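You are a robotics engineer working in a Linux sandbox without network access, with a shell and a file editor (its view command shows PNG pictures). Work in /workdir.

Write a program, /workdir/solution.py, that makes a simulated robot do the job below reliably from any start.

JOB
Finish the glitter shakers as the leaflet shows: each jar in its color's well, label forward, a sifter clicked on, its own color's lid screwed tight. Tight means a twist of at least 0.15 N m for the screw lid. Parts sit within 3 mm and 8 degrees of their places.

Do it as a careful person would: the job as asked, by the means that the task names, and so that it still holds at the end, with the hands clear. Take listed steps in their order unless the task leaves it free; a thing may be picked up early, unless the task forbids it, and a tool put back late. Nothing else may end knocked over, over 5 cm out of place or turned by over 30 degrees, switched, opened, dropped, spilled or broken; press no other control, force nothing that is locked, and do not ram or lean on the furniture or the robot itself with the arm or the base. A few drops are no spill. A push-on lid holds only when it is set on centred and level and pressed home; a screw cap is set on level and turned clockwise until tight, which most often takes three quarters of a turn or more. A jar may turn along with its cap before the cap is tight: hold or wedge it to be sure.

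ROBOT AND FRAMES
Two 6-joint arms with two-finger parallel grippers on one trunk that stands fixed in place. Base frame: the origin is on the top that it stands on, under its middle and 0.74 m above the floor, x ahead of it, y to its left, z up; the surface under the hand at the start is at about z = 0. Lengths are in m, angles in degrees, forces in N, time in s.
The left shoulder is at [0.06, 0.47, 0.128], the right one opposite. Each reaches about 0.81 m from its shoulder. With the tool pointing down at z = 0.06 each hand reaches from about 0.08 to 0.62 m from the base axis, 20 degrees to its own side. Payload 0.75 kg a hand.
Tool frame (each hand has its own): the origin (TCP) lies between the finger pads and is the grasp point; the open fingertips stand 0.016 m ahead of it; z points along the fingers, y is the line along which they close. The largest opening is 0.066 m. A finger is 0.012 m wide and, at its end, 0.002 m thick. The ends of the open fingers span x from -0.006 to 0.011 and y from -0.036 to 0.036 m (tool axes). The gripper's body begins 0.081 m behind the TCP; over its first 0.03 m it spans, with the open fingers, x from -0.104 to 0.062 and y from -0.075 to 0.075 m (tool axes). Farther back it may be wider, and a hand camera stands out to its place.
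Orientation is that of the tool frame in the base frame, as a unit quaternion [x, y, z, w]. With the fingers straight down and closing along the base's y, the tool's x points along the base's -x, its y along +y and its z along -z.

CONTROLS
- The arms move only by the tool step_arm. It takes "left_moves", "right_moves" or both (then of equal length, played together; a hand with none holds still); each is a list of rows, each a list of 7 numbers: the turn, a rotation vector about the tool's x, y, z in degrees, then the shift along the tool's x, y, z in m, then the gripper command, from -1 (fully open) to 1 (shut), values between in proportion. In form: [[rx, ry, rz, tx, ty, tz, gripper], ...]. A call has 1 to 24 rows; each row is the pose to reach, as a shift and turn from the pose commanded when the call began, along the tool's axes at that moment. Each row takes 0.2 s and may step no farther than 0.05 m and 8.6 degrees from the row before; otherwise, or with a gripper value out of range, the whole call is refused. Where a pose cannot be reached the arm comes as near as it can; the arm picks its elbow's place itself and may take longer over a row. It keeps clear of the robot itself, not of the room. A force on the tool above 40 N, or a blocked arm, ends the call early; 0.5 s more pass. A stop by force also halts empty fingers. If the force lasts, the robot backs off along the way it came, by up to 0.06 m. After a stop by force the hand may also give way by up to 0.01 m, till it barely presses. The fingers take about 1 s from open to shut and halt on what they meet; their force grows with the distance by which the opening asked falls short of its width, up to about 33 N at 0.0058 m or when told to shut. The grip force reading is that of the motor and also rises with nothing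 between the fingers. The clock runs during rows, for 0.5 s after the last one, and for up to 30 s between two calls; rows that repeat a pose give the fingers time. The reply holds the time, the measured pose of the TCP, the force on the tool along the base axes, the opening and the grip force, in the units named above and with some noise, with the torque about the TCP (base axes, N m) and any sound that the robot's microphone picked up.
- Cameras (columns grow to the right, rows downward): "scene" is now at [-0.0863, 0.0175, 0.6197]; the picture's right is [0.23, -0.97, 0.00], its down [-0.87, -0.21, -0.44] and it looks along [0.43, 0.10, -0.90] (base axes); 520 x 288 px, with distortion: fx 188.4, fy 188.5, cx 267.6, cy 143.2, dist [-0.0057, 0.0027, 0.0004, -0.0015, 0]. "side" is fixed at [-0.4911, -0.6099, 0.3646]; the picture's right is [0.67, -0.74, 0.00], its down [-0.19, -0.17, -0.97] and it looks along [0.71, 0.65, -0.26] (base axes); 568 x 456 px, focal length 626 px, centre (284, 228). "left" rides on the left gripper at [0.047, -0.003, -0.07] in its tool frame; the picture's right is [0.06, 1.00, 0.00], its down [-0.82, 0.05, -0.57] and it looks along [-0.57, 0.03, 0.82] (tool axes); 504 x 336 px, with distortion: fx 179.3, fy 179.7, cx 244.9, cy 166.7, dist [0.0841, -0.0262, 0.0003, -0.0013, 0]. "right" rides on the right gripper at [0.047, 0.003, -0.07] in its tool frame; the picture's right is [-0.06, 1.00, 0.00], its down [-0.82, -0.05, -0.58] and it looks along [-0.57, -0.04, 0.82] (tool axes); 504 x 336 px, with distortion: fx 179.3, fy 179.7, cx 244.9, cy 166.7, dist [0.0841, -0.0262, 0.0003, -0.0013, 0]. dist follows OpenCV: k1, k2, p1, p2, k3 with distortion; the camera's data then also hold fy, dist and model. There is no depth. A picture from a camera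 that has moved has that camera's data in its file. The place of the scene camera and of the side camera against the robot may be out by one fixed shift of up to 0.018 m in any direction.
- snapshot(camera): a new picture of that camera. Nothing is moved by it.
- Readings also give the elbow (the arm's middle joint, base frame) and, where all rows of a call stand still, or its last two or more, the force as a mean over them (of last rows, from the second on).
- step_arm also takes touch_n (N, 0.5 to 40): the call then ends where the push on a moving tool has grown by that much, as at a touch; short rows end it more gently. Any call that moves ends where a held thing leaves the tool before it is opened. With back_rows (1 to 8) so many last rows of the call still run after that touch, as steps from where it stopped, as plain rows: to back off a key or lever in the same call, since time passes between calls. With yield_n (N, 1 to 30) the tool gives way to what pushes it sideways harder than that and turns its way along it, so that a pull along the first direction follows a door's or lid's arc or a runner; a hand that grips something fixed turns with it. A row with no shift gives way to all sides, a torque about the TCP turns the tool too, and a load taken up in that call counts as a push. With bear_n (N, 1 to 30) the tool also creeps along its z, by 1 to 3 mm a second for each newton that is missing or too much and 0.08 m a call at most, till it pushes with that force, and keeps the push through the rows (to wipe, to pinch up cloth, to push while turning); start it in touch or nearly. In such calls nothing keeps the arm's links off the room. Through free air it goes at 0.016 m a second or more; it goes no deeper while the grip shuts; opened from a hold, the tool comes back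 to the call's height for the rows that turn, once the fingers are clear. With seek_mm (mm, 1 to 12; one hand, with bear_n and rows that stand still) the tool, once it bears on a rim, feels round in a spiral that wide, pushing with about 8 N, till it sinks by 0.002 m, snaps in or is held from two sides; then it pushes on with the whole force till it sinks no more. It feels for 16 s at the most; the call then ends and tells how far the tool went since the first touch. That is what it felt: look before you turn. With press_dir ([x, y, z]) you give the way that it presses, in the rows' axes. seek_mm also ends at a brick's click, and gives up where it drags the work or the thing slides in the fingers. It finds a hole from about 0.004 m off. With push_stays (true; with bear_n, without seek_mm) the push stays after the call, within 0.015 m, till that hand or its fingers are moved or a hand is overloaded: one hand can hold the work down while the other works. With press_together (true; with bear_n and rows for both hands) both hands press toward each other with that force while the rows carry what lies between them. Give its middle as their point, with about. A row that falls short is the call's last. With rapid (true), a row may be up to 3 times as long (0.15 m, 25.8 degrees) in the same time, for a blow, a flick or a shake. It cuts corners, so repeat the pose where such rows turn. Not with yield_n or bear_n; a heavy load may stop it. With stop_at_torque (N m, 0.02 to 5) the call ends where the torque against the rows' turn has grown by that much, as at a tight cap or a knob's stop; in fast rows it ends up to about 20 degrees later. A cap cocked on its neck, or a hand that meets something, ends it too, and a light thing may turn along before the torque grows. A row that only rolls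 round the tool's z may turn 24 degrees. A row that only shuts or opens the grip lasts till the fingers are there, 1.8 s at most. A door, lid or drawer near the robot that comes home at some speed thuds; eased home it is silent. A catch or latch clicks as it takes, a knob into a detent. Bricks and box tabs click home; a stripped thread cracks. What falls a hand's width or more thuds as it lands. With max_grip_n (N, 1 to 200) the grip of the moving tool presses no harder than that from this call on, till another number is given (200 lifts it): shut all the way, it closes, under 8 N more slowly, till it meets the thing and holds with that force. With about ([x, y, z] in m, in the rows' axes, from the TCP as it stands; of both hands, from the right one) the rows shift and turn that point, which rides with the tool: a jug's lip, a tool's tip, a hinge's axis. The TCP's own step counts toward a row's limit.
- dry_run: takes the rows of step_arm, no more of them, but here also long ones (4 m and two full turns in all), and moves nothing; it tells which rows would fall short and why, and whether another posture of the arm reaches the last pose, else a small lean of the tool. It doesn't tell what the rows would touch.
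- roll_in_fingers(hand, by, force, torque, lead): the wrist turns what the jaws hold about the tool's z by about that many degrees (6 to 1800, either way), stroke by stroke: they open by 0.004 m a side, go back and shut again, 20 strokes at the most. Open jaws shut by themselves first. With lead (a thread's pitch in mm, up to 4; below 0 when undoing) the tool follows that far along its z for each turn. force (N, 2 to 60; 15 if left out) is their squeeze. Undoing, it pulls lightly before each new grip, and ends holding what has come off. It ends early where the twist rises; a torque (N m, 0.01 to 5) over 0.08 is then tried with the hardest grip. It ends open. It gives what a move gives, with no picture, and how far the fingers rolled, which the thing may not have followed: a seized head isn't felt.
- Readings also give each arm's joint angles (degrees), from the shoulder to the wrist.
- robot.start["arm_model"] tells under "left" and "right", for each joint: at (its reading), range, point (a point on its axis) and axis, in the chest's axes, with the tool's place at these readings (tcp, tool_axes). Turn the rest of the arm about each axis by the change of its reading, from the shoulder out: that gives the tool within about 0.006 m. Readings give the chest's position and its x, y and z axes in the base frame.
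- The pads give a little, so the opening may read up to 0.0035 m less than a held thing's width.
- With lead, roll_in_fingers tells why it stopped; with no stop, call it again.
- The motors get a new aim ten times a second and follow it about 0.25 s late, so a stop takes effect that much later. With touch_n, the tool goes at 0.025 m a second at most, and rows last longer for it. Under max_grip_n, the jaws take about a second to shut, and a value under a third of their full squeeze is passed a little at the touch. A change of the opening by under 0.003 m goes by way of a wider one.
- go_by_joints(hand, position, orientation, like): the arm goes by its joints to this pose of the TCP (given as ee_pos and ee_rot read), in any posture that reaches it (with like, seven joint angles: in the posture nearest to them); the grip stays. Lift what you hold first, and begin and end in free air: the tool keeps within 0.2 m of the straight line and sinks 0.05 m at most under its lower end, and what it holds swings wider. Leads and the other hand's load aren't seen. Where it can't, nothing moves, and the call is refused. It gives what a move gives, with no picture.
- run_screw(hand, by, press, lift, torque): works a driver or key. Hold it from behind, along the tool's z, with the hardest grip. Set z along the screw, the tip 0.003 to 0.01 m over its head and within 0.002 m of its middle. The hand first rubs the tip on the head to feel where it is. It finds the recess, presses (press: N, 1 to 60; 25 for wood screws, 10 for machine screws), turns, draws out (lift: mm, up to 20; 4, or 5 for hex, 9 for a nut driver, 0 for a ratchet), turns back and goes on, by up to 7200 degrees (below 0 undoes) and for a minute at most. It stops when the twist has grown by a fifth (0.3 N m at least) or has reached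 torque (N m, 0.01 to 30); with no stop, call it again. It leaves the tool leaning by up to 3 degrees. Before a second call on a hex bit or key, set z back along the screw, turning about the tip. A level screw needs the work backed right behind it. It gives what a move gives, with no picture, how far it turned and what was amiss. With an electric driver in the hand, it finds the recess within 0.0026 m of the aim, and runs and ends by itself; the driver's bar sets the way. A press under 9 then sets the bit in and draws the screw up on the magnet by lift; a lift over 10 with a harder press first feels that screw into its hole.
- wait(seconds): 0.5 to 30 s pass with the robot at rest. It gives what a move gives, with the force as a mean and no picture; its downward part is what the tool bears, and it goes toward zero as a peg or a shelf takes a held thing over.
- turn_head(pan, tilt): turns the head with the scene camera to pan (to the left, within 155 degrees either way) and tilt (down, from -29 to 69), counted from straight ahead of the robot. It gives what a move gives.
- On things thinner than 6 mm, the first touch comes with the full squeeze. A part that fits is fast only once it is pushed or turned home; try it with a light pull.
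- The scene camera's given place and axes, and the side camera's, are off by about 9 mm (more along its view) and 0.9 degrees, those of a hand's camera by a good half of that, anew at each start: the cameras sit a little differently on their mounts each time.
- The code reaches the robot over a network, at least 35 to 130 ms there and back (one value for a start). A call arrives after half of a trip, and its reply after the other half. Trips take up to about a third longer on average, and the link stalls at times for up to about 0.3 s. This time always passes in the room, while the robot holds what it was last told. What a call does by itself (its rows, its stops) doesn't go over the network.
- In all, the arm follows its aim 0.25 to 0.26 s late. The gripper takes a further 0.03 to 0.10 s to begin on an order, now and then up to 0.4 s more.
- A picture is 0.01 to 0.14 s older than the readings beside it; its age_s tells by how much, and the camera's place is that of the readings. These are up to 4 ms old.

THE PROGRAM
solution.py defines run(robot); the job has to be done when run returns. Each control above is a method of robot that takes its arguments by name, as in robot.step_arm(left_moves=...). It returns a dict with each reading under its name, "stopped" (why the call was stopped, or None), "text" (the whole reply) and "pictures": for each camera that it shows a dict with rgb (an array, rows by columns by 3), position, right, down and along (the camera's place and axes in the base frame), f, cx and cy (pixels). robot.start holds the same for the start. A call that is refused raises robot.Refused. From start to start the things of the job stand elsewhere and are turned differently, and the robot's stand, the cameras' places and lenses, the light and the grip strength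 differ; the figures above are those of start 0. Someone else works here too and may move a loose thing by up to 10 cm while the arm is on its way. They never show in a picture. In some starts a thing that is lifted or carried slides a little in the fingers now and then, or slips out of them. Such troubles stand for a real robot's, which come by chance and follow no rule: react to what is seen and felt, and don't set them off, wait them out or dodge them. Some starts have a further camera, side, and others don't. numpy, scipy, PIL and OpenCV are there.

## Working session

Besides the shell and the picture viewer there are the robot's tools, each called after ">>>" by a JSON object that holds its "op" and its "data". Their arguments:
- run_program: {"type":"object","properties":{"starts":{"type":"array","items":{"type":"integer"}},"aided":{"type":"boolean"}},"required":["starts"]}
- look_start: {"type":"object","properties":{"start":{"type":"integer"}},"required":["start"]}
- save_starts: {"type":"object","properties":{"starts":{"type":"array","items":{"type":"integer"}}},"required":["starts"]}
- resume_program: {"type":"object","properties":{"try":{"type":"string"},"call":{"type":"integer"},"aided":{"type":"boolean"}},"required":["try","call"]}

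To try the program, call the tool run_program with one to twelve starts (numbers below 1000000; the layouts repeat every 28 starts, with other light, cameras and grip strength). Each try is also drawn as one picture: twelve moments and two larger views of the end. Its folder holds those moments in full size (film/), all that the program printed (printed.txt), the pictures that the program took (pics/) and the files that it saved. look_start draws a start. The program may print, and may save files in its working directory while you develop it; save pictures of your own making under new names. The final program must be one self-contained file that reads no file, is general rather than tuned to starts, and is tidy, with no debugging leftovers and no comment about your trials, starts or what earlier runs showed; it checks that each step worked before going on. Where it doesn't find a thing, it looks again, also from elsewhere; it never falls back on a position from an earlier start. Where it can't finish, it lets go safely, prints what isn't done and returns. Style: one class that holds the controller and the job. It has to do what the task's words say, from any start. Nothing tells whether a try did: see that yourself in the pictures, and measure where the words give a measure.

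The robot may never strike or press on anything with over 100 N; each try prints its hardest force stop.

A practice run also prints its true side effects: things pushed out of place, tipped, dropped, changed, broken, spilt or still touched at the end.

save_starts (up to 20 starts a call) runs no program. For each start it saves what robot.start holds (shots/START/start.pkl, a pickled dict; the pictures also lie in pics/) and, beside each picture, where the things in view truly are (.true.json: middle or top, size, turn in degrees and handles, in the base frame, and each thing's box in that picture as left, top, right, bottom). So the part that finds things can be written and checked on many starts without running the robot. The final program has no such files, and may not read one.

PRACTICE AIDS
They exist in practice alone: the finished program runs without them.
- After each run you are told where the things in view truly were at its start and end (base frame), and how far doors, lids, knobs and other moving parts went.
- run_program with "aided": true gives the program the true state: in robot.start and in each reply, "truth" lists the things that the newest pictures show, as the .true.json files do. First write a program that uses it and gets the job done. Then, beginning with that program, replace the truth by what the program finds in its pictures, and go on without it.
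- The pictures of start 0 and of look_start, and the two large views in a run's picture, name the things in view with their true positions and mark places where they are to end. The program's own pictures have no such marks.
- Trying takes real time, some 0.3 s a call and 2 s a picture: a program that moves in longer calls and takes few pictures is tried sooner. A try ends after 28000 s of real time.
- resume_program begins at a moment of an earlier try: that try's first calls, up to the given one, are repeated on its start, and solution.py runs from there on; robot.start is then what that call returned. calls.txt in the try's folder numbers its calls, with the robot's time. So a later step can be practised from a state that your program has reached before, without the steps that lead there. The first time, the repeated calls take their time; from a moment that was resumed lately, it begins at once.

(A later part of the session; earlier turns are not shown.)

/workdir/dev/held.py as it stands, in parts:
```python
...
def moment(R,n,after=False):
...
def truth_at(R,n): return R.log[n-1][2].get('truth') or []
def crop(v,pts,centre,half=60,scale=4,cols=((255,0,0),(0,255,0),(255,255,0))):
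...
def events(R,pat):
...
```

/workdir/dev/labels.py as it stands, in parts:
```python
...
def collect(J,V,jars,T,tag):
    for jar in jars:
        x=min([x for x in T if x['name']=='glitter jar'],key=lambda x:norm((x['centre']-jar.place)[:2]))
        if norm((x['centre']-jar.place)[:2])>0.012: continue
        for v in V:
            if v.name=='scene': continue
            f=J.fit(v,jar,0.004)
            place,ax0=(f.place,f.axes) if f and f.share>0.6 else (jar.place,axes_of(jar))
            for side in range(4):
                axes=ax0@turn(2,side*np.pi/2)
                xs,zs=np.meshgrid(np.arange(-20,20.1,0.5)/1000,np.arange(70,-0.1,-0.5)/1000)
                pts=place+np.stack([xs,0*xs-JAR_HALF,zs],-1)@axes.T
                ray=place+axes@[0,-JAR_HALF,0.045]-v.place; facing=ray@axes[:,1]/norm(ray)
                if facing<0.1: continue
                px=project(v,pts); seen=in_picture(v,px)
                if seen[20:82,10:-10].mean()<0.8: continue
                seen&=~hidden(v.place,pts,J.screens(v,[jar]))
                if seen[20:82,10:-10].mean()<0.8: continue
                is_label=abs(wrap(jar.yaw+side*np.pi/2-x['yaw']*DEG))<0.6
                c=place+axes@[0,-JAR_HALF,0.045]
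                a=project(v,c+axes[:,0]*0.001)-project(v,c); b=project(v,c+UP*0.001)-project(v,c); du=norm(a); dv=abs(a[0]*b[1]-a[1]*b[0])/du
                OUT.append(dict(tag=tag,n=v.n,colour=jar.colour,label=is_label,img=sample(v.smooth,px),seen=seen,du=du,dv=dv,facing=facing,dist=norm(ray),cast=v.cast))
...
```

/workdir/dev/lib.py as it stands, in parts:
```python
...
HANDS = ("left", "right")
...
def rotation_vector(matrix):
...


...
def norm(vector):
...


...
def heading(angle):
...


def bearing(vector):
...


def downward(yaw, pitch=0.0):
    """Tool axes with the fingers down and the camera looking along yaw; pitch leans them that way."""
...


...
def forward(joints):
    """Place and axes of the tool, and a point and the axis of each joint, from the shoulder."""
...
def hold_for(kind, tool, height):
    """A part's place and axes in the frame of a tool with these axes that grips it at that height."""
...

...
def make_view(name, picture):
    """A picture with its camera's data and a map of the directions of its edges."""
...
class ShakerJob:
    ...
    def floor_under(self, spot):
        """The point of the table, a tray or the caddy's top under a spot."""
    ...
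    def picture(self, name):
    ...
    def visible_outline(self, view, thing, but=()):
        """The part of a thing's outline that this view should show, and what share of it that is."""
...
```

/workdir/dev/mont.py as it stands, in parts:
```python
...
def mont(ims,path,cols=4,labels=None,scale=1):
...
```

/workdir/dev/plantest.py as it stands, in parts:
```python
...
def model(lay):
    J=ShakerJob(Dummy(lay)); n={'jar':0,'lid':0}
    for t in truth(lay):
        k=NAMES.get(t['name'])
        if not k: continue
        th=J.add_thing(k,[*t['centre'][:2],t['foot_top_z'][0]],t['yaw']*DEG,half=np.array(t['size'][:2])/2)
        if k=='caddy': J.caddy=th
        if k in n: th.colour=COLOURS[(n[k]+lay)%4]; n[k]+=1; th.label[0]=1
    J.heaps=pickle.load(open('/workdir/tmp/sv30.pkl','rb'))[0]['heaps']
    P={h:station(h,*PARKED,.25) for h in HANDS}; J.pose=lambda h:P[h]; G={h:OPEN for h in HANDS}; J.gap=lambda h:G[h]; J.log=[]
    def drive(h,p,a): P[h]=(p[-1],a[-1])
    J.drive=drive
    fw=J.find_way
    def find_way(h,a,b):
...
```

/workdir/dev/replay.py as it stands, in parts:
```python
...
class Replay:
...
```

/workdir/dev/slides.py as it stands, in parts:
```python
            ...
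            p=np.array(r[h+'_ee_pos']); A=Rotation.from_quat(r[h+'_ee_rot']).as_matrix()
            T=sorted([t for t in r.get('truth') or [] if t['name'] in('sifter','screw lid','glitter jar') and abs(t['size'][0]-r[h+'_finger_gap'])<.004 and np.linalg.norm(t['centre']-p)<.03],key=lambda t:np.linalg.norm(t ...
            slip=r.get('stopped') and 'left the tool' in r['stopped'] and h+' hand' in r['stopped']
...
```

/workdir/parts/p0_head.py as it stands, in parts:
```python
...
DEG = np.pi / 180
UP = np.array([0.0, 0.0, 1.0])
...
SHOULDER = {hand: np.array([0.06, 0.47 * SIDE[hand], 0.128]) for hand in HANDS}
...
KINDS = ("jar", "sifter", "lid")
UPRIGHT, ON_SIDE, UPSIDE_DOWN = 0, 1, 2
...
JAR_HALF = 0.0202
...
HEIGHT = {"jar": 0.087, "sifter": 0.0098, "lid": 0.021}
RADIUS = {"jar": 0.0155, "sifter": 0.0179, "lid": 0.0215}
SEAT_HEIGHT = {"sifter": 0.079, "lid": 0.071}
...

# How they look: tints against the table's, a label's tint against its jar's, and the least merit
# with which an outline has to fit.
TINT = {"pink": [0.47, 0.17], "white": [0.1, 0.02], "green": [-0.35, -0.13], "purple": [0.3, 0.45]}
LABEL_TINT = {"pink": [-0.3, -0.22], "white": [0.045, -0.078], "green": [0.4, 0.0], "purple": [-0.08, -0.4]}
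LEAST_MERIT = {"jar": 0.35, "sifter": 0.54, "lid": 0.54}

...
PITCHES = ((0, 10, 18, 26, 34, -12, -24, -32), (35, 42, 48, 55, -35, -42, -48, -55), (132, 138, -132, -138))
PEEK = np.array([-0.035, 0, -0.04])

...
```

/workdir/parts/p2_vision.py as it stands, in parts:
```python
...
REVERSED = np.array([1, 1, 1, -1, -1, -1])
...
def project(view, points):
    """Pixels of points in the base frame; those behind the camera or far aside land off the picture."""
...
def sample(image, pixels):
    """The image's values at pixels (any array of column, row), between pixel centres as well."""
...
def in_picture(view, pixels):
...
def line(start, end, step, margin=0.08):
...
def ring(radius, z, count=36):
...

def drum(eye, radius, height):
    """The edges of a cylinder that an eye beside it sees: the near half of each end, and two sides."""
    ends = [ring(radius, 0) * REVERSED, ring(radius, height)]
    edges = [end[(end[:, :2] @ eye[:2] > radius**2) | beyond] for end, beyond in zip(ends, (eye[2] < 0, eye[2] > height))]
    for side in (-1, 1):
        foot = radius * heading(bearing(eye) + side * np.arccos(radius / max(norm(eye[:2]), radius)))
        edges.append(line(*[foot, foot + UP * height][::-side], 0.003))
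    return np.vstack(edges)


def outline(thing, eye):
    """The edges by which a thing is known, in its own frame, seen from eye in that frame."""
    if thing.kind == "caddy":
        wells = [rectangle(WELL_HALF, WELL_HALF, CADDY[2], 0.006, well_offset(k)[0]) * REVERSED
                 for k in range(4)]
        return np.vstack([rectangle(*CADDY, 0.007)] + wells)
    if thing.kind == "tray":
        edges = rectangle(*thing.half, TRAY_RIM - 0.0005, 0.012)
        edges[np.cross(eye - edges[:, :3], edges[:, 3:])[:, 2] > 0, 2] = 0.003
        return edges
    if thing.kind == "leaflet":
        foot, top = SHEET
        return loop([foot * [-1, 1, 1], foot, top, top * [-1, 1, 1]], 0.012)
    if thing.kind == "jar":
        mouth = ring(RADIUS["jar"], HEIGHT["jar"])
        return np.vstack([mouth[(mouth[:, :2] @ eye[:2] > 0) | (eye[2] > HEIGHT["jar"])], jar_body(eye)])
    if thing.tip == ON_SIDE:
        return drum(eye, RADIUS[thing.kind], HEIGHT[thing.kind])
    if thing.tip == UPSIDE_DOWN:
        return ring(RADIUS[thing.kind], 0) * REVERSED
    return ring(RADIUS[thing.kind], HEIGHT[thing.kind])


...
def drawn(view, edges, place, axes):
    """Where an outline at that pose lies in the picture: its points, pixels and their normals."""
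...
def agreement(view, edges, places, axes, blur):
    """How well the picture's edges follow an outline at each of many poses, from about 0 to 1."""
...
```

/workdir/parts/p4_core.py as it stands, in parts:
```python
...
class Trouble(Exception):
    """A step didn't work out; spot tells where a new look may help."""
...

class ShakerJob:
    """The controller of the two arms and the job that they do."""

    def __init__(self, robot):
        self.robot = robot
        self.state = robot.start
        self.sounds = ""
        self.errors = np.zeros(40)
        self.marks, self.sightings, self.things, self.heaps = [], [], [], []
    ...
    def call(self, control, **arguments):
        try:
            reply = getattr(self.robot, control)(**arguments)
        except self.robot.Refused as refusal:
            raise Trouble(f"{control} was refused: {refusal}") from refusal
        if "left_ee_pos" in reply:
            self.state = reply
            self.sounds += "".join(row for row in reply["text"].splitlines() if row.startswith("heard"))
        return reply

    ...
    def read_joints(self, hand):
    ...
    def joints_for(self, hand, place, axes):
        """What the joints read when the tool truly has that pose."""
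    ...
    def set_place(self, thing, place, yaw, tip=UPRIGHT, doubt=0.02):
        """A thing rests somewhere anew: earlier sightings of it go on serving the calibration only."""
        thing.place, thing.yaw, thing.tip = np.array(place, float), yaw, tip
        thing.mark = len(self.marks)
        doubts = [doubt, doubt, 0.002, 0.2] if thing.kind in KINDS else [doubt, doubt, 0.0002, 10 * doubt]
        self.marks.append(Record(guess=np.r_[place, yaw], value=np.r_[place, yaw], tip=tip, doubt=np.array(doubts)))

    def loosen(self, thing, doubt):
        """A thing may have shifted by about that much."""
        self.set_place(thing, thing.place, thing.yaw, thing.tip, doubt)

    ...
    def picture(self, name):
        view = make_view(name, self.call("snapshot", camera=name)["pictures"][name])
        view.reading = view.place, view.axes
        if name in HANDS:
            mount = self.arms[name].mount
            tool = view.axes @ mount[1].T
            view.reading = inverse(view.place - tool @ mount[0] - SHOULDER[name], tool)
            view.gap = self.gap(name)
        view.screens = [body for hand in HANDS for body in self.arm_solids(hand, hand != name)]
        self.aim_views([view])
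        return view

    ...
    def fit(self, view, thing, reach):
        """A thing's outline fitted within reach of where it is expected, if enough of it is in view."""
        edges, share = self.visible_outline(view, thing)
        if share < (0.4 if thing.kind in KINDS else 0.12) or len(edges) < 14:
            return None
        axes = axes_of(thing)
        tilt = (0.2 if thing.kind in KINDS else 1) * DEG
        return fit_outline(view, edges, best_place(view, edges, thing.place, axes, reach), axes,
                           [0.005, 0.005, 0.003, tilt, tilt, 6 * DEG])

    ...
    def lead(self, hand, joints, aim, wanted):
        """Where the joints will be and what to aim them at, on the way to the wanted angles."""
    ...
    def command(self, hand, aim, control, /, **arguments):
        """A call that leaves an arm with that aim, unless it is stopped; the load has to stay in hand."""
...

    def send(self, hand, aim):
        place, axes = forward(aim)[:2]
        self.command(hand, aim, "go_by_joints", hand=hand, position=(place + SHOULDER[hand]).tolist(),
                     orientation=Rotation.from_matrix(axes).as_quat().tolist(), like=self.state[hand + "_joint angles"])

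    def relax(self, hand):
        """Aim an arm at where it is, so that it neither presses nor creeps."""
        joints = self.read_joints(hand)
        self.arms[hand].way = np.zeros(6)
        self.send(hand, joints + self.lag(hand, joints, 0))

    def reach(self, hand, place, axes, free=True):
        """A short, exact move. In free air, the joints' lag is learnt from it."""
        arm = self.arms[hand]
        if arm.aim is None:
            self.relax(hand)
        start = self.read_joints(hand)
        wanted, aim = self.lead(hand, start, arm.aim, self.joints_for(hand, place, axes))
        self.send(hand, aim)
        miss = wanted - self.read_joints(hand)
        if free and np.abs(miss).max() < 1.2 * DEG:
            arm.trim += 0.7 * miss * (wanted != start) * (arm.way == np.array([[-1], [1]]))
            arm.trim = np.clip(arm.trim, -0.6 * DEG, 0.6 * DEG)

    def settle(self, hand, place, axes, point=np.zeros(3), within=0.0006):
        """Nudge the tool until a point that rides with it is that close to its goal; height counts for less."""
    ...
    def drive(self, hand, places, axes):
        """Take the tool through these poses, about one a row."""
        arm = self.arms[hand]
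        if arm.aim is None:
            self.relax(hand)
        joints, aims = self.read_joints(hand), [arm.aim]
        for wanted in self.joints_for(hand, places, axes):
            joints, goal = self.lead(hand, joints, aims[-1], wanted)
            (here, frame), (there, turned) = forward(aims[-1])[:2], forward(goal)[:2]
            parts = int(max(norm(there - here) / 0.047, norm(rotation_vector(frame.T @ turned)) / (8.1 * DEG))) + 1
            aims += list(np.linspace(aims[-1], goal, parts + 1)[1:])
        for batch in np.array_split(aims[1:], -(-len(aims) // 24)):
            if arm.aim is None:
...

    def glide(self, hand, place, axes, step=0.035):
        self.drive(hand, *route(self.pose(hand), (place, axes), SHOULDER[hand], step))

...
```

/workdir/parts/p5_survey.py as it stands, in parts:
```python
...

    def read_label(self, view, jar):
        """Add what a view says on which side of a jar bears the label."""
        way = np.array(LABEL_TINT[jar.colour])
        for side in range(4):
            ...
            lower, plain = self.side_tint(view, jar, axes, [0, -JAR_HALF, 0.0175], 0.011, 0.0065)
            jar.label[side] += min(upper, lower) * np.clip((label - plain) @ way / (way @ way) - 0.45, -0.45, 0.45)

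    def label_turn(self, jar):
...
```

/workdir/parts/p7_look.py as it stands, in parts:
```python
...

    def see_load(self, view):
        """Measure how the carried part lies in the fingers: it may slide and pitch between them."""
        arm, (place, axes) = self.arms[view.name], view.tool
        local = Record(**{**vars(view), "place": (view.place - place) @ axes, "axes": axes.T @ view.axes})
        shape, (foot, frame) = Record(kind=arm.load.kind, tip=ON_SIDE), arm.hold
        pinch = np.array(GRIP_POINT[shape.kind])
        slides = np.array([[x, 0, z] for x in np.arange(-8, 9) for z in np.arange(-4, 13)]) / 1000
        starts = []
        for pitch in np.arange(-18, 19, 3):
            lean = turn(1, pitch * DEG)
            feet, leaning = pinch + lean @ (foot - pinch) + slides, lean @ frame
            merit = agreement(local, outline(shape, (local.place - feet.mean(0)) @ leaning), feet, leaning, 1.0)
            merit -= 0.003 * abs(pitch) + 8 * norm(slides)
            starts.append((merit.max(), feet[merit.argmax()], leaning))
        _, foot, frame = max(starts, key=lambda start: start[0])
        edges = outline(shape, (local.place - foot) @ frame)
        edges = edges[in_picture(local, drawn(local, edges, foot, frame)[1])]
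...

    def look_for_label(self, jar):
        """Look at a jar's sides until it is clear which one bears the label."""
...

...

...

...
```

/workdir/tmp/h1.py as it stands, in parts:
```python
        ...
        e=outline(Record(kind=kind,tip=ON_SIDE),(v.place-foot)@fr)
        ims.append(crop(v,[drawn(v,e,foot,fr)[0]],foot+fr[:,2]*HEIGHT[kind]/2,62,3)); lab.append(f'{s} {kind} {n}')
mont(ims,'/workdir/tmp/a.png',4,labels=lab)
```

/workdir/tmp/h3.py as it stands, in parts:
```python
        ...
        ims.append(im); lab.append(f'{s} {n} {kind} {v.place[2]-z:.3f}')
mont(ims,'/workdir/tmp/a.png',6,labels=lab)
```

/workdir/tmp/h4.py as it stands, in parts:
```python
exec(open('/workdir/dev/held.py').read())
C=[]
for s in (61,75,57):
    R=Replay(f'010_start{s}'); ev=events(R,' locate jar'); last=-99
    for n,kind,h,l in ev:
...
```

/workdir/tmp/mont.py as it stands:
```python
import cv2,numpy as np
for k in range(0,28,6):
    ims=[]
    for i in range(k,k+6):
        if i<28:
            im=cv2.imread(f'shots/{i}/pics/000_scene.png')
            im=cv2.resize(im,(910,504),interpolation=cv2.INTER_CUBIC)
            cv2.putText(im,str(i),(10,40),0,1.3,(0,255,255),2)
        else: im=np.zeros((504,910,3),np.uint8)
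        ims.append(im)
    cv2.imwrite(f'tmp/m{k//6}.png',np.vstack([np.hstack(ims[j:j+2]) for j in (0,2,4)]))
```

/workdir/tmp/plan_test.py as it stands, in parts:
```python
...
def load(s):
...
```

```bash
cd /workdir && export OMP_NUM_THREADS=1 && cp -r parts tmp/parts_010 && python3 - <<'E'
import re
def sub(f,a,b,n=1):
    s=open('parts/'+f).read(); assert s.count(a)>=1,(f,a); open('parts/'+f,'w').write(s.replace(a,b) if n==0 else s.replace(a,b,n))
sub('p0_head.py','"jar": 0.0155,','"jar": 0.0149,')
sub('p0_head.py','PEEK = np.array([-0.035, 0, -0.04])','PEEK = np.array([-0.03, 0, -0.05])')
sub('p0_head.py','''# How they look: tints against the table's, a label's tint against its jar's, and the least merit
# with which an outline has to fit.''','''# How they look: tints against the table's, a label's tint against its jar's, the heights of its three
# lines of print and of the gaps round them, and the least merit with which an outline has to fit.''')
sub('p0_head.py','LEAST_MERIT =','PRINT_HEIGHTS = np.array([32.5, 37.5, 42.5, 47, 51, 54.5, 58.5]) / 1000\nLEAST_MERIT =')
# label
sub('p5_survey.py','''    def read_label(self, view, jar):
        """Add what a view says on which side of a jar bears the label."""
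''','''    def print_contrast(self, view, jar, axes):
        """How much darker than the gaps between them the lines of a label are on a jar's -y side."""
        x, z = np.broadcast_arrays(np.linspace(-0.009, 0.009, 19), np.add.outer(PRINT_HEIGHTS, np.arange(-5, 6) / 2000)[..., None])
        points = jar.place + np.stack([x, 0 * x - JAR_HALF, z], -1) @ axes.T
        level = np.log(sample(view.smooth, project(view, points)).mean((2, 3)) + 12)
        darker = (level[:-2:2] + level[2::2]) / 2 - level[1::2]
        return np.minimum(darker[0], darker[1] + darker[2]).max()

    def read_label(self, view, jar):
        """Add what a view says on which side of a jar bears the label. On white, only print proves it."""
''')
sub('p5_survey.py','''            jar.label[side] += min(upper, lower) * np.clip((label - plain) @ way / (way @ way) - 0.45, -0.45, 0.45)
''','''            evidence = np.clip((label - plain) @ way / (way @ way) - 0.45, -0.45, 0.45)
            if jar.colour == "white":
                evidence = min(evidence, 20 * max(self.print_contrast(view, jar, axes) - 0.015, 0))
            jar.label[side] += min(upper, lower) * evidence
''')
# priors
sub('p4_core.py','doubts = [doubt, doubt, 0.002, 0.2] if','doubts = [doubt, doubt, 0.001, 0.2] if')
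sub('p4_core.py','''        """A thing may have shifted by about that much."""
        self.set_place(thing, thing.place, thing.yaw, thing.tip, doubt)''','''        """A thing may have shifted on its level by about that much."""
        self.set_place(thing, [*thing.place[:2], self.marks[thing.mark].guess[2]], thing.yaw, thing.tip, doubt)''')
sub('p4_core.py','[0.005, 0.005, 0.003, tilt, tilt, 6 * DEG])','[0.005, 0.005, 0.0015, tilt, tilt, 6 * DEG])')
# refusals
sub('p4_core.py','''        try:
            reply = getattr(self.robot, control)(**arguments)
        except self.robot.Refused as refusal:
            raise Trouble(f"{control} was refused: {refusal}") from refusal
''','''        try:
            reply = getattr(self.robot, control)(**arguments)
        except self.robot.Refused as refusal:
            raise Refusal(f"{control} was refused: {refusal}") from refusal
''')
sub('p4_core.py','''class ShakerJob:''','''class Refusal(Trouble):
    """The robot turned a call down, and nothing moved."""


class ShakerJob:''')
sub('p4_core.py','''    def send(self, hand, aim):
        place, axes = forward(aim)[:2]
        self.command(hand, aim, "go_by_joints", hand=hand, position=(place + SHOULDER[hand]).tolist(),
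                     orientation=Rotation.from_matrix(axes).as_quat().tolist(), like=self.state[hand + "_joint angles"])
''','''    def send(self, hand, aim):
        """Give the joints a new aim nearby: directly, which is exact, or else by rows."""
        place, axes = forward(aim)[:2]
        try:
            self.command(hand, aim, "go_by_joints", hand=hand, position=(place + SHOULDER[hand]).tolist(),
                         orientation=Rotation.from_matrix(axes).as_quat().tolist(), like=self.state[hand + "_joint angles"])
        except Refusal:
            self.step_through(hand, [aim])

    def step_through(self, hand, goals):
        """Take the joints' aim through these goals, by rows no longer than they may be."""
        arm = self.arms[hand]
        aims = [self.read_joints(hand) if arm.aim is None else arm.aim]
        for goal in goals:
            (here, frame), (there, turned) = forward(aims[-1])[:2], forward(goal)[:2]
            parts = int(max(norm(there - here) / 0.047, norm(rotation_vector(frame.T @ turned)) / (8.1 * DEG))) + 1
            aims += list(np.linspace(aims[-1], goal, parts + 1)[1:])
        for first in range(0, len(aims) - 1, 24):
            if first and arm.aim is None:
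                raise Trouble(f"the {hand} arm fell short on its way")
            batch = np.array(aims[first:first + 25])
            places, frames = forward(batch)[:2]
            rows = np.c_[rotation_vector(frames[0].T @ frames) / DEG, (places - places[0]) @ frames[0], np.full(len(batch), arm.grip)]
            self.command(hand, batch[-1], "step_arm", **{hand + "_moves": rows[1:].tolist()})
''')
s=open('parts/p4_core.py').read()
i=s.index('        joints, aims = self.read_joints(hand), [arm.aim]'); j=s.index('    def glide(')
s=s[:i]+'''        joints, aims = self.read_joints(hand), [arm.aim]
        for wanted in self.joints_for(hand, places, axes):
            joints, aim = self.lead(hand, joints, aims[-1], wanted)
            aims.append(aim)
        self.step_through(hand, aims[1:])

'''+s[j:]
open('parts/p4_core.py','w').write(s)
# held part
s=open('parts/p7_look.py').read()
i=s.index('    def see_load('); j=s.index('    def look_for_label(')
s=s[:i]+'''    def see_load(self, view):
        """Measure how the carried part lies in the fingers, along which it may have slid."""
        arm, (place, axes) = self.arms[view.name], view.tool
        local = Record(**{**vars(view), "place": (view.place - place) @ axes, "axes": axes.T @ view.axes})
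        foot, frame = arm.hold
        edges = outline(Record(kind=arm.load.kind, tip=ON_SIDE), (local.place - foot) @ frame)
        slides = np.array([[x, 0, z] for x in np.arange(-3, 4) for z in np.arange(-4, 13)]) / 1000
        merit = agreement(local, edges, foot + slides, frame, 1.0) - norm(slides * [30, 0, 8])
        foot = foot + slides[merit.argmax()]
        edges = edges[in_picture(local, drawn(local, edges, foot, frame)[1])]
        if len(edges) > 14:
            fit = fit_outline(local, edges, foot, frame, [0.001, 0.0003, 0.003, 1e-4, 1e-4, 1e-4])
            if fit.share > 0.5:
                arm.hold = fit.place, frame

'''+s[j:]
open('parts/p7_look.py','w').write(s)
s=open('parts/p2_vision.py').read()
i=s.index('def drum('); j=s.index('def outline(')
s=s[:i]+'''def drum(eye, radius, height):
    """The silhouette of a cylinder: an arc of each end, and the two sides that join them."""
    ends = [ring(radius, 0) * REVERSED, ring(radius, height)]
    edges = [end[(end[:, :2] @ eye[:2] > radius**2) != beyond] for end, beyond in zip(ends, (eye[2] < 0, eye[2] > height))]
    for side in (-1, 1) if norm(eye[:2]) > radius else ():
        foot = radius * heading(bearing(eye) + side * np.arccos(radius / norm(eye[:2])))
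        edges.append(line(*[foot, foot + UP * height][::-side], 0.003))
    return np.vstack(edges)


'''+s[j:]
open('parts/p2_vision.py','w').write(s)
E
python3 dev/build.py && cat > tmp/h5.py <<'E'
exec(open('/workdir/dev/held.py').read())
ims=[];lab=[]; D={k:[] for k in KINDS}
for s in (61,75,57):
    R=Replay(f'010_start{s}'); ev=events(R,' load '); last=-99
    for n,kind,h,l in ev:
        if n-last<12 and not(s==57 and 590<n<630) or R.log[n-1][0]!='snapshot': last=n; continue
        last=n; J,v=moment(R,n); arm=J.arms[v.name]; hold=arm.hold=hold_for(kind,downward(0),h); arm.load=Record(kind=kind); place,axes=v.tool
        f0=fit_outline; got=[]
        def fit_outline(*a,**k): got.append(f0(*a,**k)); return got[-1]
        J.see_load(v); fit_outline=f0
        D[kind].append('%d/%d %s %.2f'%(s,n,((arm.hold[0]-hold[0])*1e3).round(1).tolist(),got[-1].share if got else 0))
        foot,fr=place+axes@arm.hold[0],axes@hold[1]
        e=outline(Record(kind=kind,tip=ON_SIDE),(v.place-foot)@fr)
        if kind=='jar': ims.append(crop(v,[drawn(v,e,foot,fr)[0]],foot+fr[:,2]*0.06,85,2)); lab.append(f'{s} {kind} {n}')
for k in D: print(k,'; '.join(D[k]).replace(', ',','))
mont(ims[:12],'/workdir/tmp/a.png',4,labels=lab)
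E
python3 tmp/h5.py
```

```text
jar 61/75 [2.9,0.2,-2.5] 0.64; 61/95 [0.3,0.3,-1.6] 0.73; 61/115 [0.3,0.1,-0.5] 0.61; 61/138 [1.5,-0.1,-0.6] 0.61; 61/155 [-0.7,0.2,0.6] 0.74; 75/78 [2.8,-0.2,-3.5] 0.64; 75/101 [1.6,-0.1,-1.7] 0.69; 75/129 [1.1,-0.2,-2.9] 0.80; 75/149 [3.3,-0.1,-2.3] 0.54; 75/170 [3.1,-0.1,-2.1] 0.51; 57/78 [-1.1,-0.2,-2.1] 0.69; 57/101 [1.2,0.1,-1.5] 0.68; 57/157 [-0.4,-0.4,0.9] 0.79; 57/184 [-0.8,-0.3,-0.5] 0.64
sifter 61/180 [1.6,-0.0,-0.3] 0.97; 61/207 [0.6,0.1,0.4] 0.96; 61/236 [1.1,-0.1,-0.4] 0.90; 61/268 [0.8,-0.4,-0.2] 0.87; 75/196 [1.3,-0.5,-0.7] 0.90; 75/220 [-0.6,-0.7,-0.3] 0.89; 75/248 [0.2,-0.7,-0.7] 0.86; 75/274 [0.0,0.0,0.0] 0.39; 75/293 [-0.3,-0.5,-0.5] 0.93; 57/209 [-1.2,-0.2,1.1] 0.96; 57/223 [-1.3,-0.2,1.6] 0.89; 57/236 [-0.8,-0.1,0.5] 0.89; 57/249 [-0.7,-0.2,3.2] 0.86; 57/274 [-0.1,-0.2,1.3] 0.93; 57/294 [-0.4,-0.3,0.7] 0.96; 57/306 [-0.4,-0.2,0.5] 0.88; 57/320 [-0.1,-0.3,-0.9] 0.93; 57/333 [-0.1,-0.4,-0.9] 1.00; 57/351 [-0.8,-0.2,1.1] 0.96; 57/365 [-0.5,-0.2,0.4] 0.93; 57/379 [-0.6,-0.2,0.5] 0.89; 57/394 [-0.9,-0.2,0.7] 0.93; 57/420 [-0.4,-0.2,6.0] 0.90; 57/446 [0.7,-0.2,4.8] 0.87; 57/465 [-0.9,-0.3,0.7] 0.96; 57/513 [-0.8,0.1,0.2] 0.93; 57/537 [-1.1,0.1,0.1] 0.89; 57/566 [1.3,-0.2,0.2] 0.90; 57/595 [-1.9,0.2,0.2] 0.96; 57/608 [0.1,-0.0,-0.9] 0.59; 57/623 [-2.0,0.0,6.0] 0.77; 57/652 [-2.1,0.1,5.3] 0.86; 57/668 [-1.0,0.2,-0.0] 0.89; 57/682 [-0.8,0.2,-0.4] 1.00; 57/694 [-2.3,0.2,5.7] 0.83; 57/713 [-1.1,0.0,2.0] 0.96; 57/728 [-0.7,0.0,1.0] 0.75
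lid 61/289 [0.5,-0.2,-1.0] 0.80; 61/333 [0.8,-0.1,-0.6] 0.75; 61/384 [-0.4,-0.2,0.9] 0.77; 61/408 [1.9,0.2,-0.9] 0.90; 61/469 [0.6,-0.5,0.9] 0.83; 61/493 [0.7,-0.0,-1.6] 0.89; 61/516 [0.8,-0.0,0.1] 1.00; 75/324 [3.1,-0.2,-2.2] 0.91; 75/387 [1.5,-0.4,-3.6] 0.93; 75/515 [2.1,-0.8,-2.6] 0.90; 75/527 [-0.6,0.0,6.1] 0.51; 75/544 [1.5,-0.8,-1.8] 0.84; 75/561 [1.6,-0.6,-0.8] 0.81; 75/573 [1.3,-0.6,3.7] 0.73; 75/594 [-0.0,-0.7,-1.4] 0.90; 75/618 [0.2,-0.5,-2.0] 0.93; 75/630 [0.2,-0.5,-2.1] 1.00; 75/646 [0.3,-0.5,-0.8] 0.93; 75/717 [-0.2,-0.6,-1.5] 0.90; 75/734 [0.3,-0.5,-0.6] 0.89; 57/745 [-0.4,0.2,0.3] 0.96; 57/766 [0.2,0.1,-2.7] 0.67; 57/789 [-0.6,0.1,0.3] 1.00; 57/809 [0.4,0.1,-0.6] 0.86; 57/830 [0.4,0.1,-0.6] 0.93; 57/858 [1.1,-0.2,-2.6] 0.96; 57/875 [1.3,-0.1,-2.7] 0.89; 57/897 [0.5,-0.2,-1.8] 0.96; 57/919 [1.2,-0.2,-1.3] 0.93; 57/940 [0.0,0.0,0.0] 0.48; 57/965 [-0.6,0.1,-1.1] 0.93; 57/984 [0.8,-0.1,-1.0] 0.86; 57/1026 [0.5,-0.1,-2.4] 0.63; 57/1044 [0.3,-0.1,0.1] 0.79; 57/1117 [-0.1,-0.3,-0.8] 0.86; 57/1133 [-0.5,-0.1,0.6] 0.97; 57/1151 [-0.6,-0.2,1.3] 0.86; 57/1172 [-0.8,0.0,-1.5] 0.85; 57/1191 [0.2,-0.0,-1.3] 0.97; 57/1211 [-0.9,-0.0,-0.8] 0.59; 57/1230 [-0.5,0.0,-1.6] 0.97; 57/1248 [-0.1,-0.1,-0.9] 0.96; 57/1301 [-0.7,-0.3,0.3] 0.97; 57/1319 [-0.9,-0.1,0.6] 1.00; 57/1336 [-1.0,-0.2,3.3] 0.93; 57/1357 [-1.9,-0.3,-1.9] 0.83
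```

View /workdir/tmp/a.png

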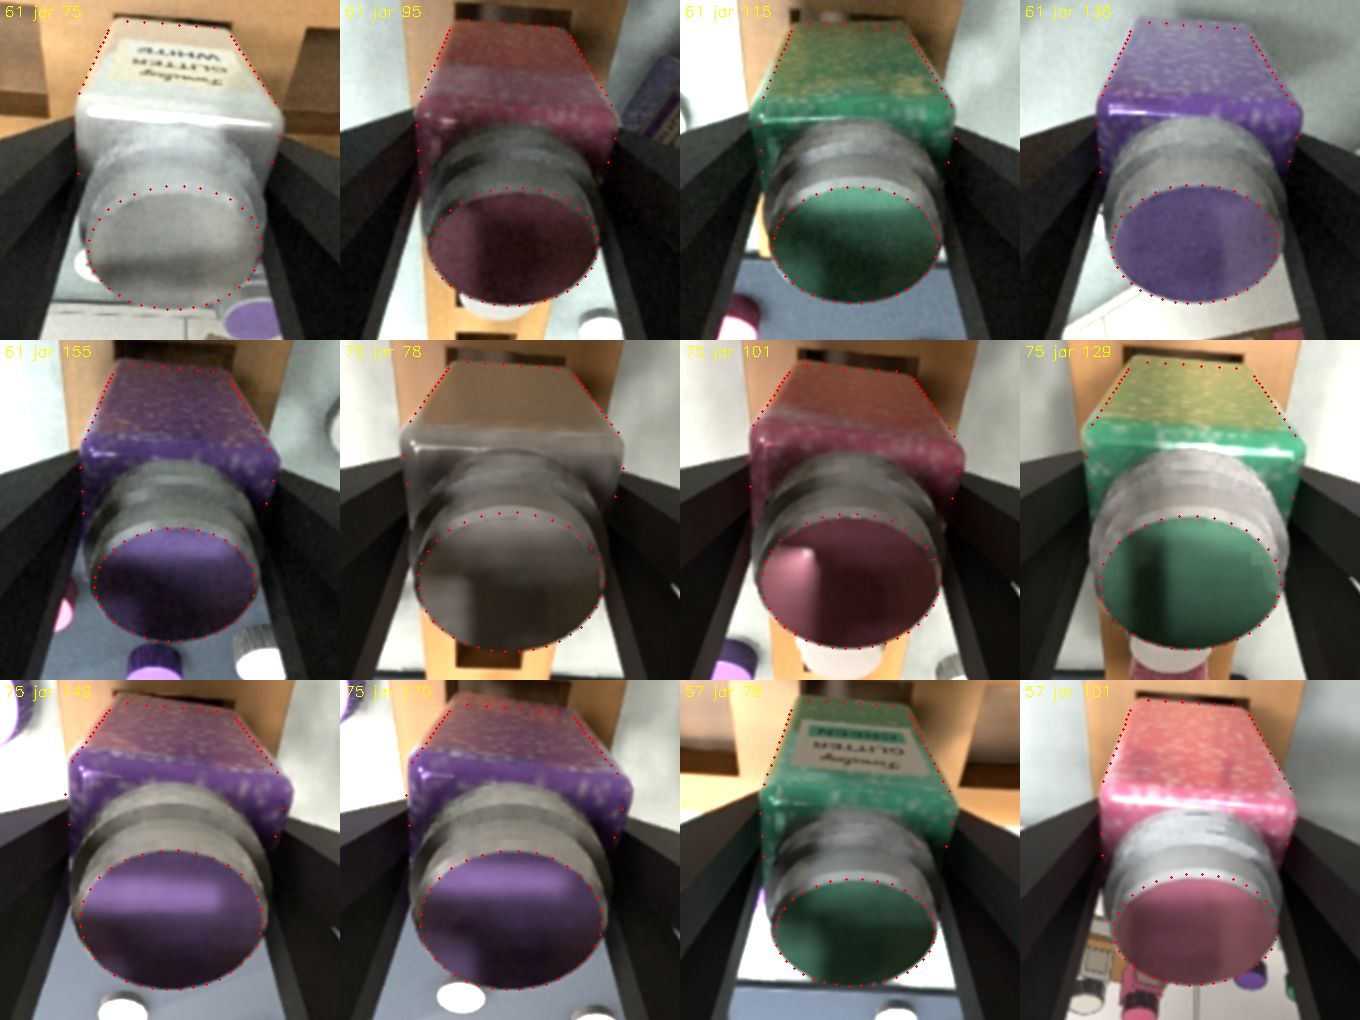

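```bash
cd /workdir && export OMP_NUM_THREADS=1 && cat > tmp/h6.py <<'E'
exec(open('/workdir/dev/held.py').read())
rng=np.random.default_rng(0); OUT={}
NM={'jar':'glitter jar','sifter':'sifter','lid':'screw lid'}
def score(J,v,t,reach):
    f=J.fit(v,t,reach)
    if not f: return None
    e,_=J.visible_outline(v,t)
    return f.share,float(agreement(v,e,f.place,f.axes,0)),f.place
for s in (61,75,57):
    R=Replay(f'010_start{s}'); ev=events(R,' locate (jar|sif|lid)'); last=-99
    for n,kind,h,l in ev:
        if n-last<8 or R.log[n-1][0]!='snapshot' or n>900: continue
        last=n; J,v=moment(R,n); name=l.split()[3]
        cand=[t for t in J.things if t.kind[:3]+(t.colour or '')[:2]==name and (t.seat is not None)==(t.kind!=kind)]
        t=min(cand,key=lambda t:norm((t.place-v.tool[0]-v.tool[1][:,0]*(0.035 if t.seat is not None else 0))[:2]))
        if t.kind!=kind:
            J.arms[v.name].load=Record(kind=kind); J.arms[v.name].hold=hold_for(kind,downward(0),h); v=J.picture(v.name)
        t.place[2]=J.floor_under(t.place)[2] if t.seat is None else {'jar':.01,'sifter':.089}[t.kind]
        r=score(J,v,t,0.016)
        T=[x for x in truth_at(R,n) or R.log[n-2][2]['truth'] if x['name']==NM[t.kind] and x['tilt']<5]
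        ok=r and any(norm((np.array(x['centre'])-r[2])[:2])<0.008 and abs(x['foot_top_z'][0]-t.place[2])<0.005 for x in T)
        key=(t.kind,t.seat is not None)
        if r: OUT.setdefault(key+(bool(ok),),[]).append((round(r[0],2),round(r[1],2),f'{s}/{n}'))
        p=t.place.copy()
        for k in range(3):
            t.place=p+heading(rng.uniform(0,6.3))*rng.uniform(0.03,0.06); r=score(J,v,t,0.016)
            if r and not any(norm((np.array(x['centre'])-r[2])[:2])<0.008 for x in T): OUT.setdefault(key+(False,),[]).append((round(r[0],2),round(r[1],2),''))
for k in sorted(OUT):
    o=OUT[k]; f=lambda i:str(sorted(o,key=lambda x:x[i]*(1 if k[2] else -1))[:5]).replace('np.float64','').replace(', ',',')
    print(k,len(o),f(0),f(1))
E
python3 tmp/h6.py
```

```text
('jar', False, False) 42 [((0.59),0.27,''),((0.59),0.34,''),((0.57),0.37,''),((0.47),0.37,''),((0.46),0.27,'')] [((0.36),0.42,''),((0.47),0.37,''),((0.57),0.37,''),((0.59),0.34,''),((0.4),0.32,'')]
('jar', False, True) 14 [((0.7),0.67,'61/63'),((0.7),0.68,'57/92'),((0.73),0.69,'61/107'),((0.73),0.65,'61/125'),((0.77),0.73,'75/140')] [((0.81),0.61,'75/68'),((0.73),0.65,'61/125'),((0.7),0.67,'61/63'),((0.7),0.68,'57/92'),((0.89),0.68,'57/141')]
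('jar', True, False) 56 [((0.66),0.26,''),((0.55),0.29,''),((0.55),0.45,'57/682'),((0.54),0.43,''),((0.52),0.25,'')] [((0.49),0.5,'57/306'),((0.46),0.48,'57/320'),((0.29),0.47,'57/595'),((0.49),0.46,'57/294'),((0.55),0.45,'57/682')]
('jar', True, True) 17 [((0.63),0.78,'75/220'),((0.67),0.75,'61/268'),((0.68),0.87,'57/223'),((0.68),0.74,'57/513'),((0.71),0.8,'75/248')] [((0.88),0.66,'57/379'),((0.81),0.72,'57/365'),((0.68),0.74,'57/513'),((0.67),0.75,'61/268'),((0.78),0.75,'57/566')]
('lid', False, False) 70 [((0.47),0.14,''),((0.44),0.46,''),((0.42),0.2,''),((0.39),0.12,''),((0.39),0.26,'')] [((0.44),0.46,''),((0.3),0.45,''),((0.24),0.4,''),((0.19),0.39,''),((0.19),0.36,'')]
('lid', False, True) 22 [((0.75),0.75,'75/505'),((0.81),0.8,'75/308'),((0.86),0.87,'75/638'),((0.92),0.77,'61/480'),((0.92),0.77,'75/377')] [((0.75),0.75,'75/505'),((0.92),0.77,'61/480'),((0.92),0.77,'75/377'),((0.94),0.78,'61/325'),((1.0),0.79,'61/501')]
('sifter', False, False) 67 [((0.62),0.5,''),((0.55),0.45,''),((0.52),0.15,''),((0.47),0.26,''),((0.46),0.14,'')] [((0.62),0.5,''),((0.55),0.45,''),((0.42),0.43,''),((0.39),0.38,''),((0.15),0.33,'')]
('sifter', False, True) 22 [((0.78),0.72,'57/702'),((0.83),0.77,'75/181'),((0.89),0.87,'61/227'),((0.89),0.79,'57/644'),((0.92),0.88,'75/285')] [((0.78),0.72,'57/702'),((0.97),0.75,'57/429'),((0.94),0.76,'57/549'),((0.97),0.76,'57/660'),((0.83),0.77,'75/181')]
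('sifter', True, False) 32 [((0.69),0.43,''),((0.5),0.26,''),((0.47),0.29,''),((0.42),0.23,''),((0.42),0.26,'')] [((0.36),0.46,''),((0.69),0.43,''),((0.33),0.37,''),((0.47),0.29,''),((0.33),0.27,'61/555')]
('sifter', True, True) 20 [((0.5),0.32,'75/413'),((0.53),0.28,'75/618'),((0.61),0.28,'75/422'),((0.67),0.63,'75/734'),((0.68),0.53,'75/404')] [((0.61),0.28,'75/422'),((0.53),0.28,'75/618'),((0.5),0.32,'75/413'),((0.81),0.48,'61/526'),((0.68),0.53,'75/404')]
```

```bash
cd /workdir && export OMP_NUM_THREADS=1 && python3 dev/pics.py 010_start75 157 149 387 404 413 515 618 734 010_start61 526; grep -E "^#(14[0-9]|15[0-9]|38[0-9]|39[0-9]|40[0-9]|515|618|734) " runs/010_start75/out.txt | cut -c1-150
```

```text
#140 210s   locate jarpu True 0.63 [-0.52 -3.01 -1.25] z -2.9
#143 213s   lower [21.  1.] off [0.46 0.84 1.39] Fz 0.9 
#146 216s   shut True 40.9 gf 24 
#147 217s DELIVER 3
#149 222s   load  foot [ 5.8  -0.12 -1.68] pinch [ 3.54 -0.14 -1.61] turn [-0.03  2.4  -0.  ]
#149 222s   locate cad True 0.91 [ 0.04  0.1  -0.02] z 0.1
#155 227s   lower [21.  8. -2.] off [-0.84  0.42 25.31] Fz -0.1 
#157 228s   load  foot [-0.29  0.02  0.13] pinch [-0.31 -0.04  0.13] turn [-0.06  0.02  0.05]
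#157 228s   locate cad False None [0. 0. 0.] z 0.1
#157 228s TROUBLE the caddy isn't where it was
#382 516s   lower [14.  1.] off [ 0.02 -0.22 -0.28] Fz 0.9 
#384 518s   shut True 41.8 gf 24 
#385 519s DELIVER 1
#387 522s   load  foot [ 1.19 -0.6  -4.51] pinch [ 2.17 -0.6  -4.41] turn [  0.   -12.06  -0.01]
#387 522s   locate sif True 0.74 [-0.14 -0.79  0.07] z 89.1
#393 527s   lower [ -5. -11. -17.] off [-0.86  1.07 -6.73] Fz 12.6 
#395 528s   load  foot [ 3.01 -0.13 -2.7 ] pinch [ 3.01 -0.13 -2.7 ] turn [-0.01 -0.11  0.02]
#395 528s   locate sif True 0.81 [ 1.8  -1.75 -0.34] z 88.7
#402 534s   lower [ -5. -11. -17.] off [-1.56  0.49 -2.12] Fz 13.5 
#404 535s   load UNSEEN foot [0. 0. 0.] pinch [ 0. -0.  0.] turn [0. 0. 0.]
#404 535s   locate sif True 0.88 [ 2.56 -6.95  2.32] z 91.1
#515 679s   load  foot [ 1.95 -0.28 -3.42] pinch [ 3.14 -0.27 -3.28] turn [  0.08 -13.75  -0.  ]
#515 679s   locate sif False 0.22 [0. 0. 0.] z 89.0
#515 679s TROUBLE the purple jar isn't where it was
#618 820s   load  foot [ 1.62 -0.51 -1.22] pinch [ 1.5  -0.51 -1.26] turn [0.02 1.57 0.  ]
#618 820s   locate sif False 0.41 [0. 0. 0.] z 89.0
#618 820s TROUBLE the pink jar isn't where it was
#734 979s   load  foot [-0.46 -0.09 -2.17] pinch [ 1.08 -0.09 -2.  ] turn [ -0.04 -15.03  -0.  ]
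#734 979s   locate sif True 0.67 [ -0.45 -14.5    0.08] z 89.1
```

View /workdir/tmp/a.png

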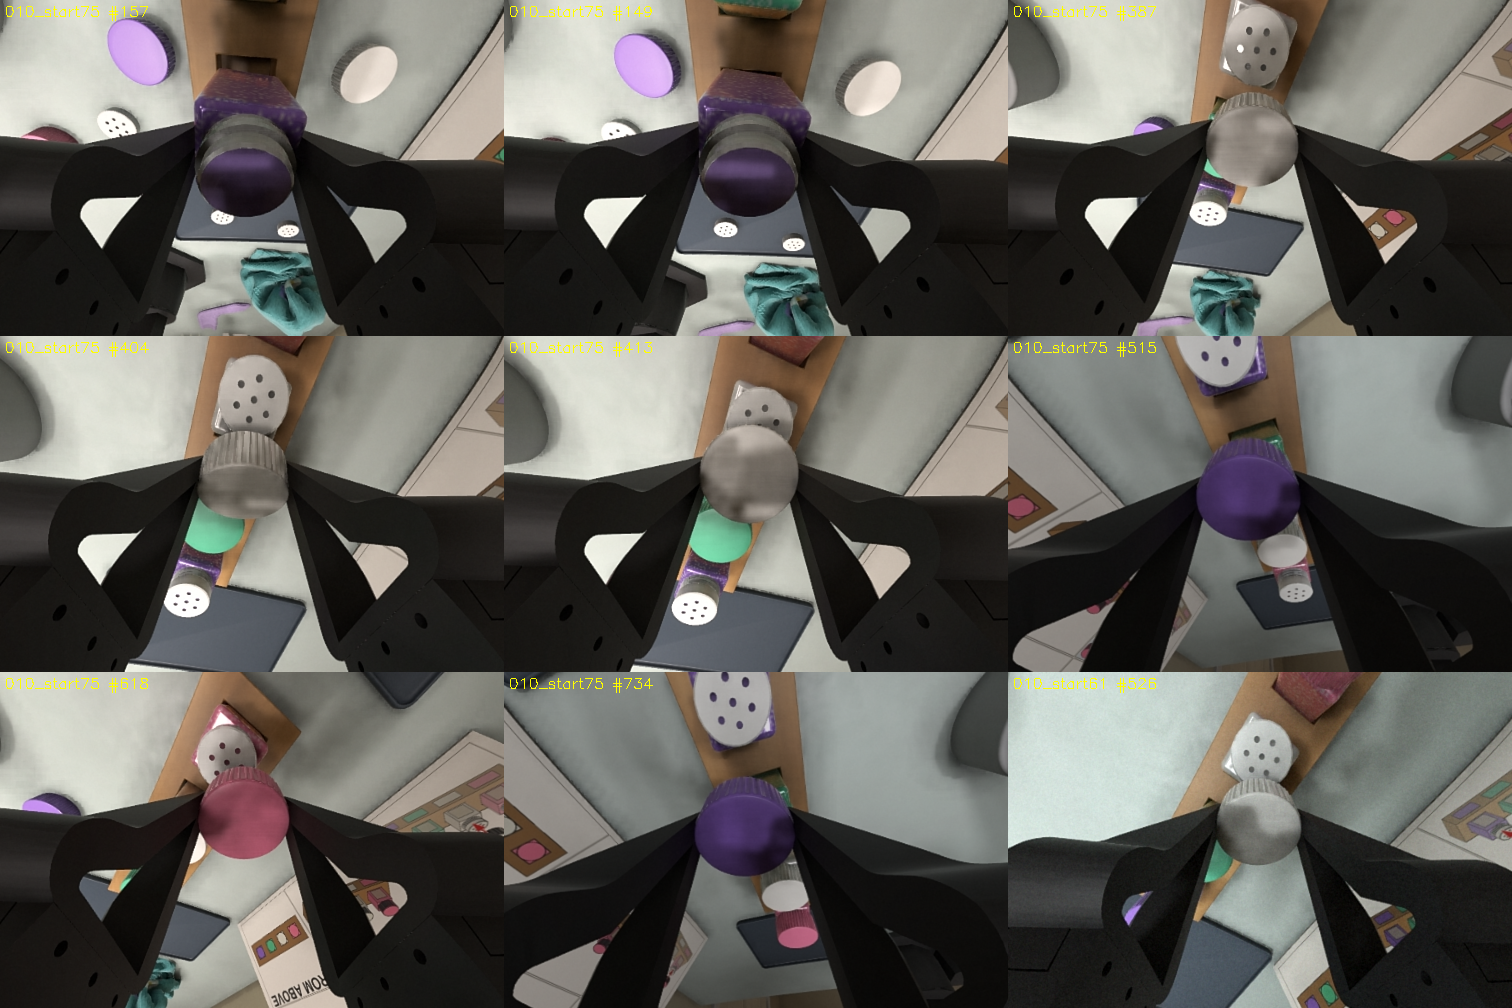

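```bash
cd /workdir && export OMP_NUM_THREADS=1 && cat > tmp/cams.py <<'E'
exec(open('/workdir/dev/lib.py').read())
import pickle,glob
np.set_printoptions(precision=1, suppress=True, linewidth=200)
rows=[]
for lay in range(28):
    st=pickle.load(open(f'/workdir/shots/{lay}/start.pkl','rb'))
    J=ShakerJob(Record(start=st))
    for h in HANDS:
        p=st['pictures'][h]; m=J.arms[h].mount; v=make_view(h,p); v.place,v.axes=m
        a=np.arange(-25,30,.25); px=project(v,m[0]+np.stack([-np.sin(a*DEG),0*a,np.cos(a*DEG)],-1)*.13)
        rows.append([p['f'],p['cy'],*(m[0]*1e3),np.degrees(np.arctan2(-m[1][0,2],m[1][2,2])),a[np.argmax(px[:,1]>3)]])
r=np.array(rows); print('f cy x y z pitch top'); print(r.min(0)); print(np.median(r,0)); print(r.max(0)); print(np.sort(r[:,-1]))
E
python3 tmp/cams.py
```

```text
f cy x y z pitch top
[179.3 166.7  45.8  -4.4 -71.2  34.9  -6. ]
[179.3 166.7  47.3   0.5 -70.4  35.   -5.8]
[179.3 166.7  49.1   4.1 -69.3  35.2  -5.8]
[-6.  -6.  -6.  -5.8 -5.8 -5.8 -5.8 -5.8 -5.8 -5.8 -5.8 -5.8 -5.8 -5.8 -5.8 -5.8 -5.8 -5.8 -5.8 -5.8 -5.8 -5.8 -5.8 -5.8 -5.8 -5.8 -5.8 -5.8 -5.8 -5.8 -5.8 -5.8 -5.8 -5.8 -5.8 -5.8 -5.8 -5.8 -5.8
 -5.8 -5.8 -5.8 -5.8 -5.8 -5.8 -5.8 -5.8 -5.8 -5.8 -5.8 -5.8 -5.8 -5.8 -5.8 -5.8 -5.8]
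```

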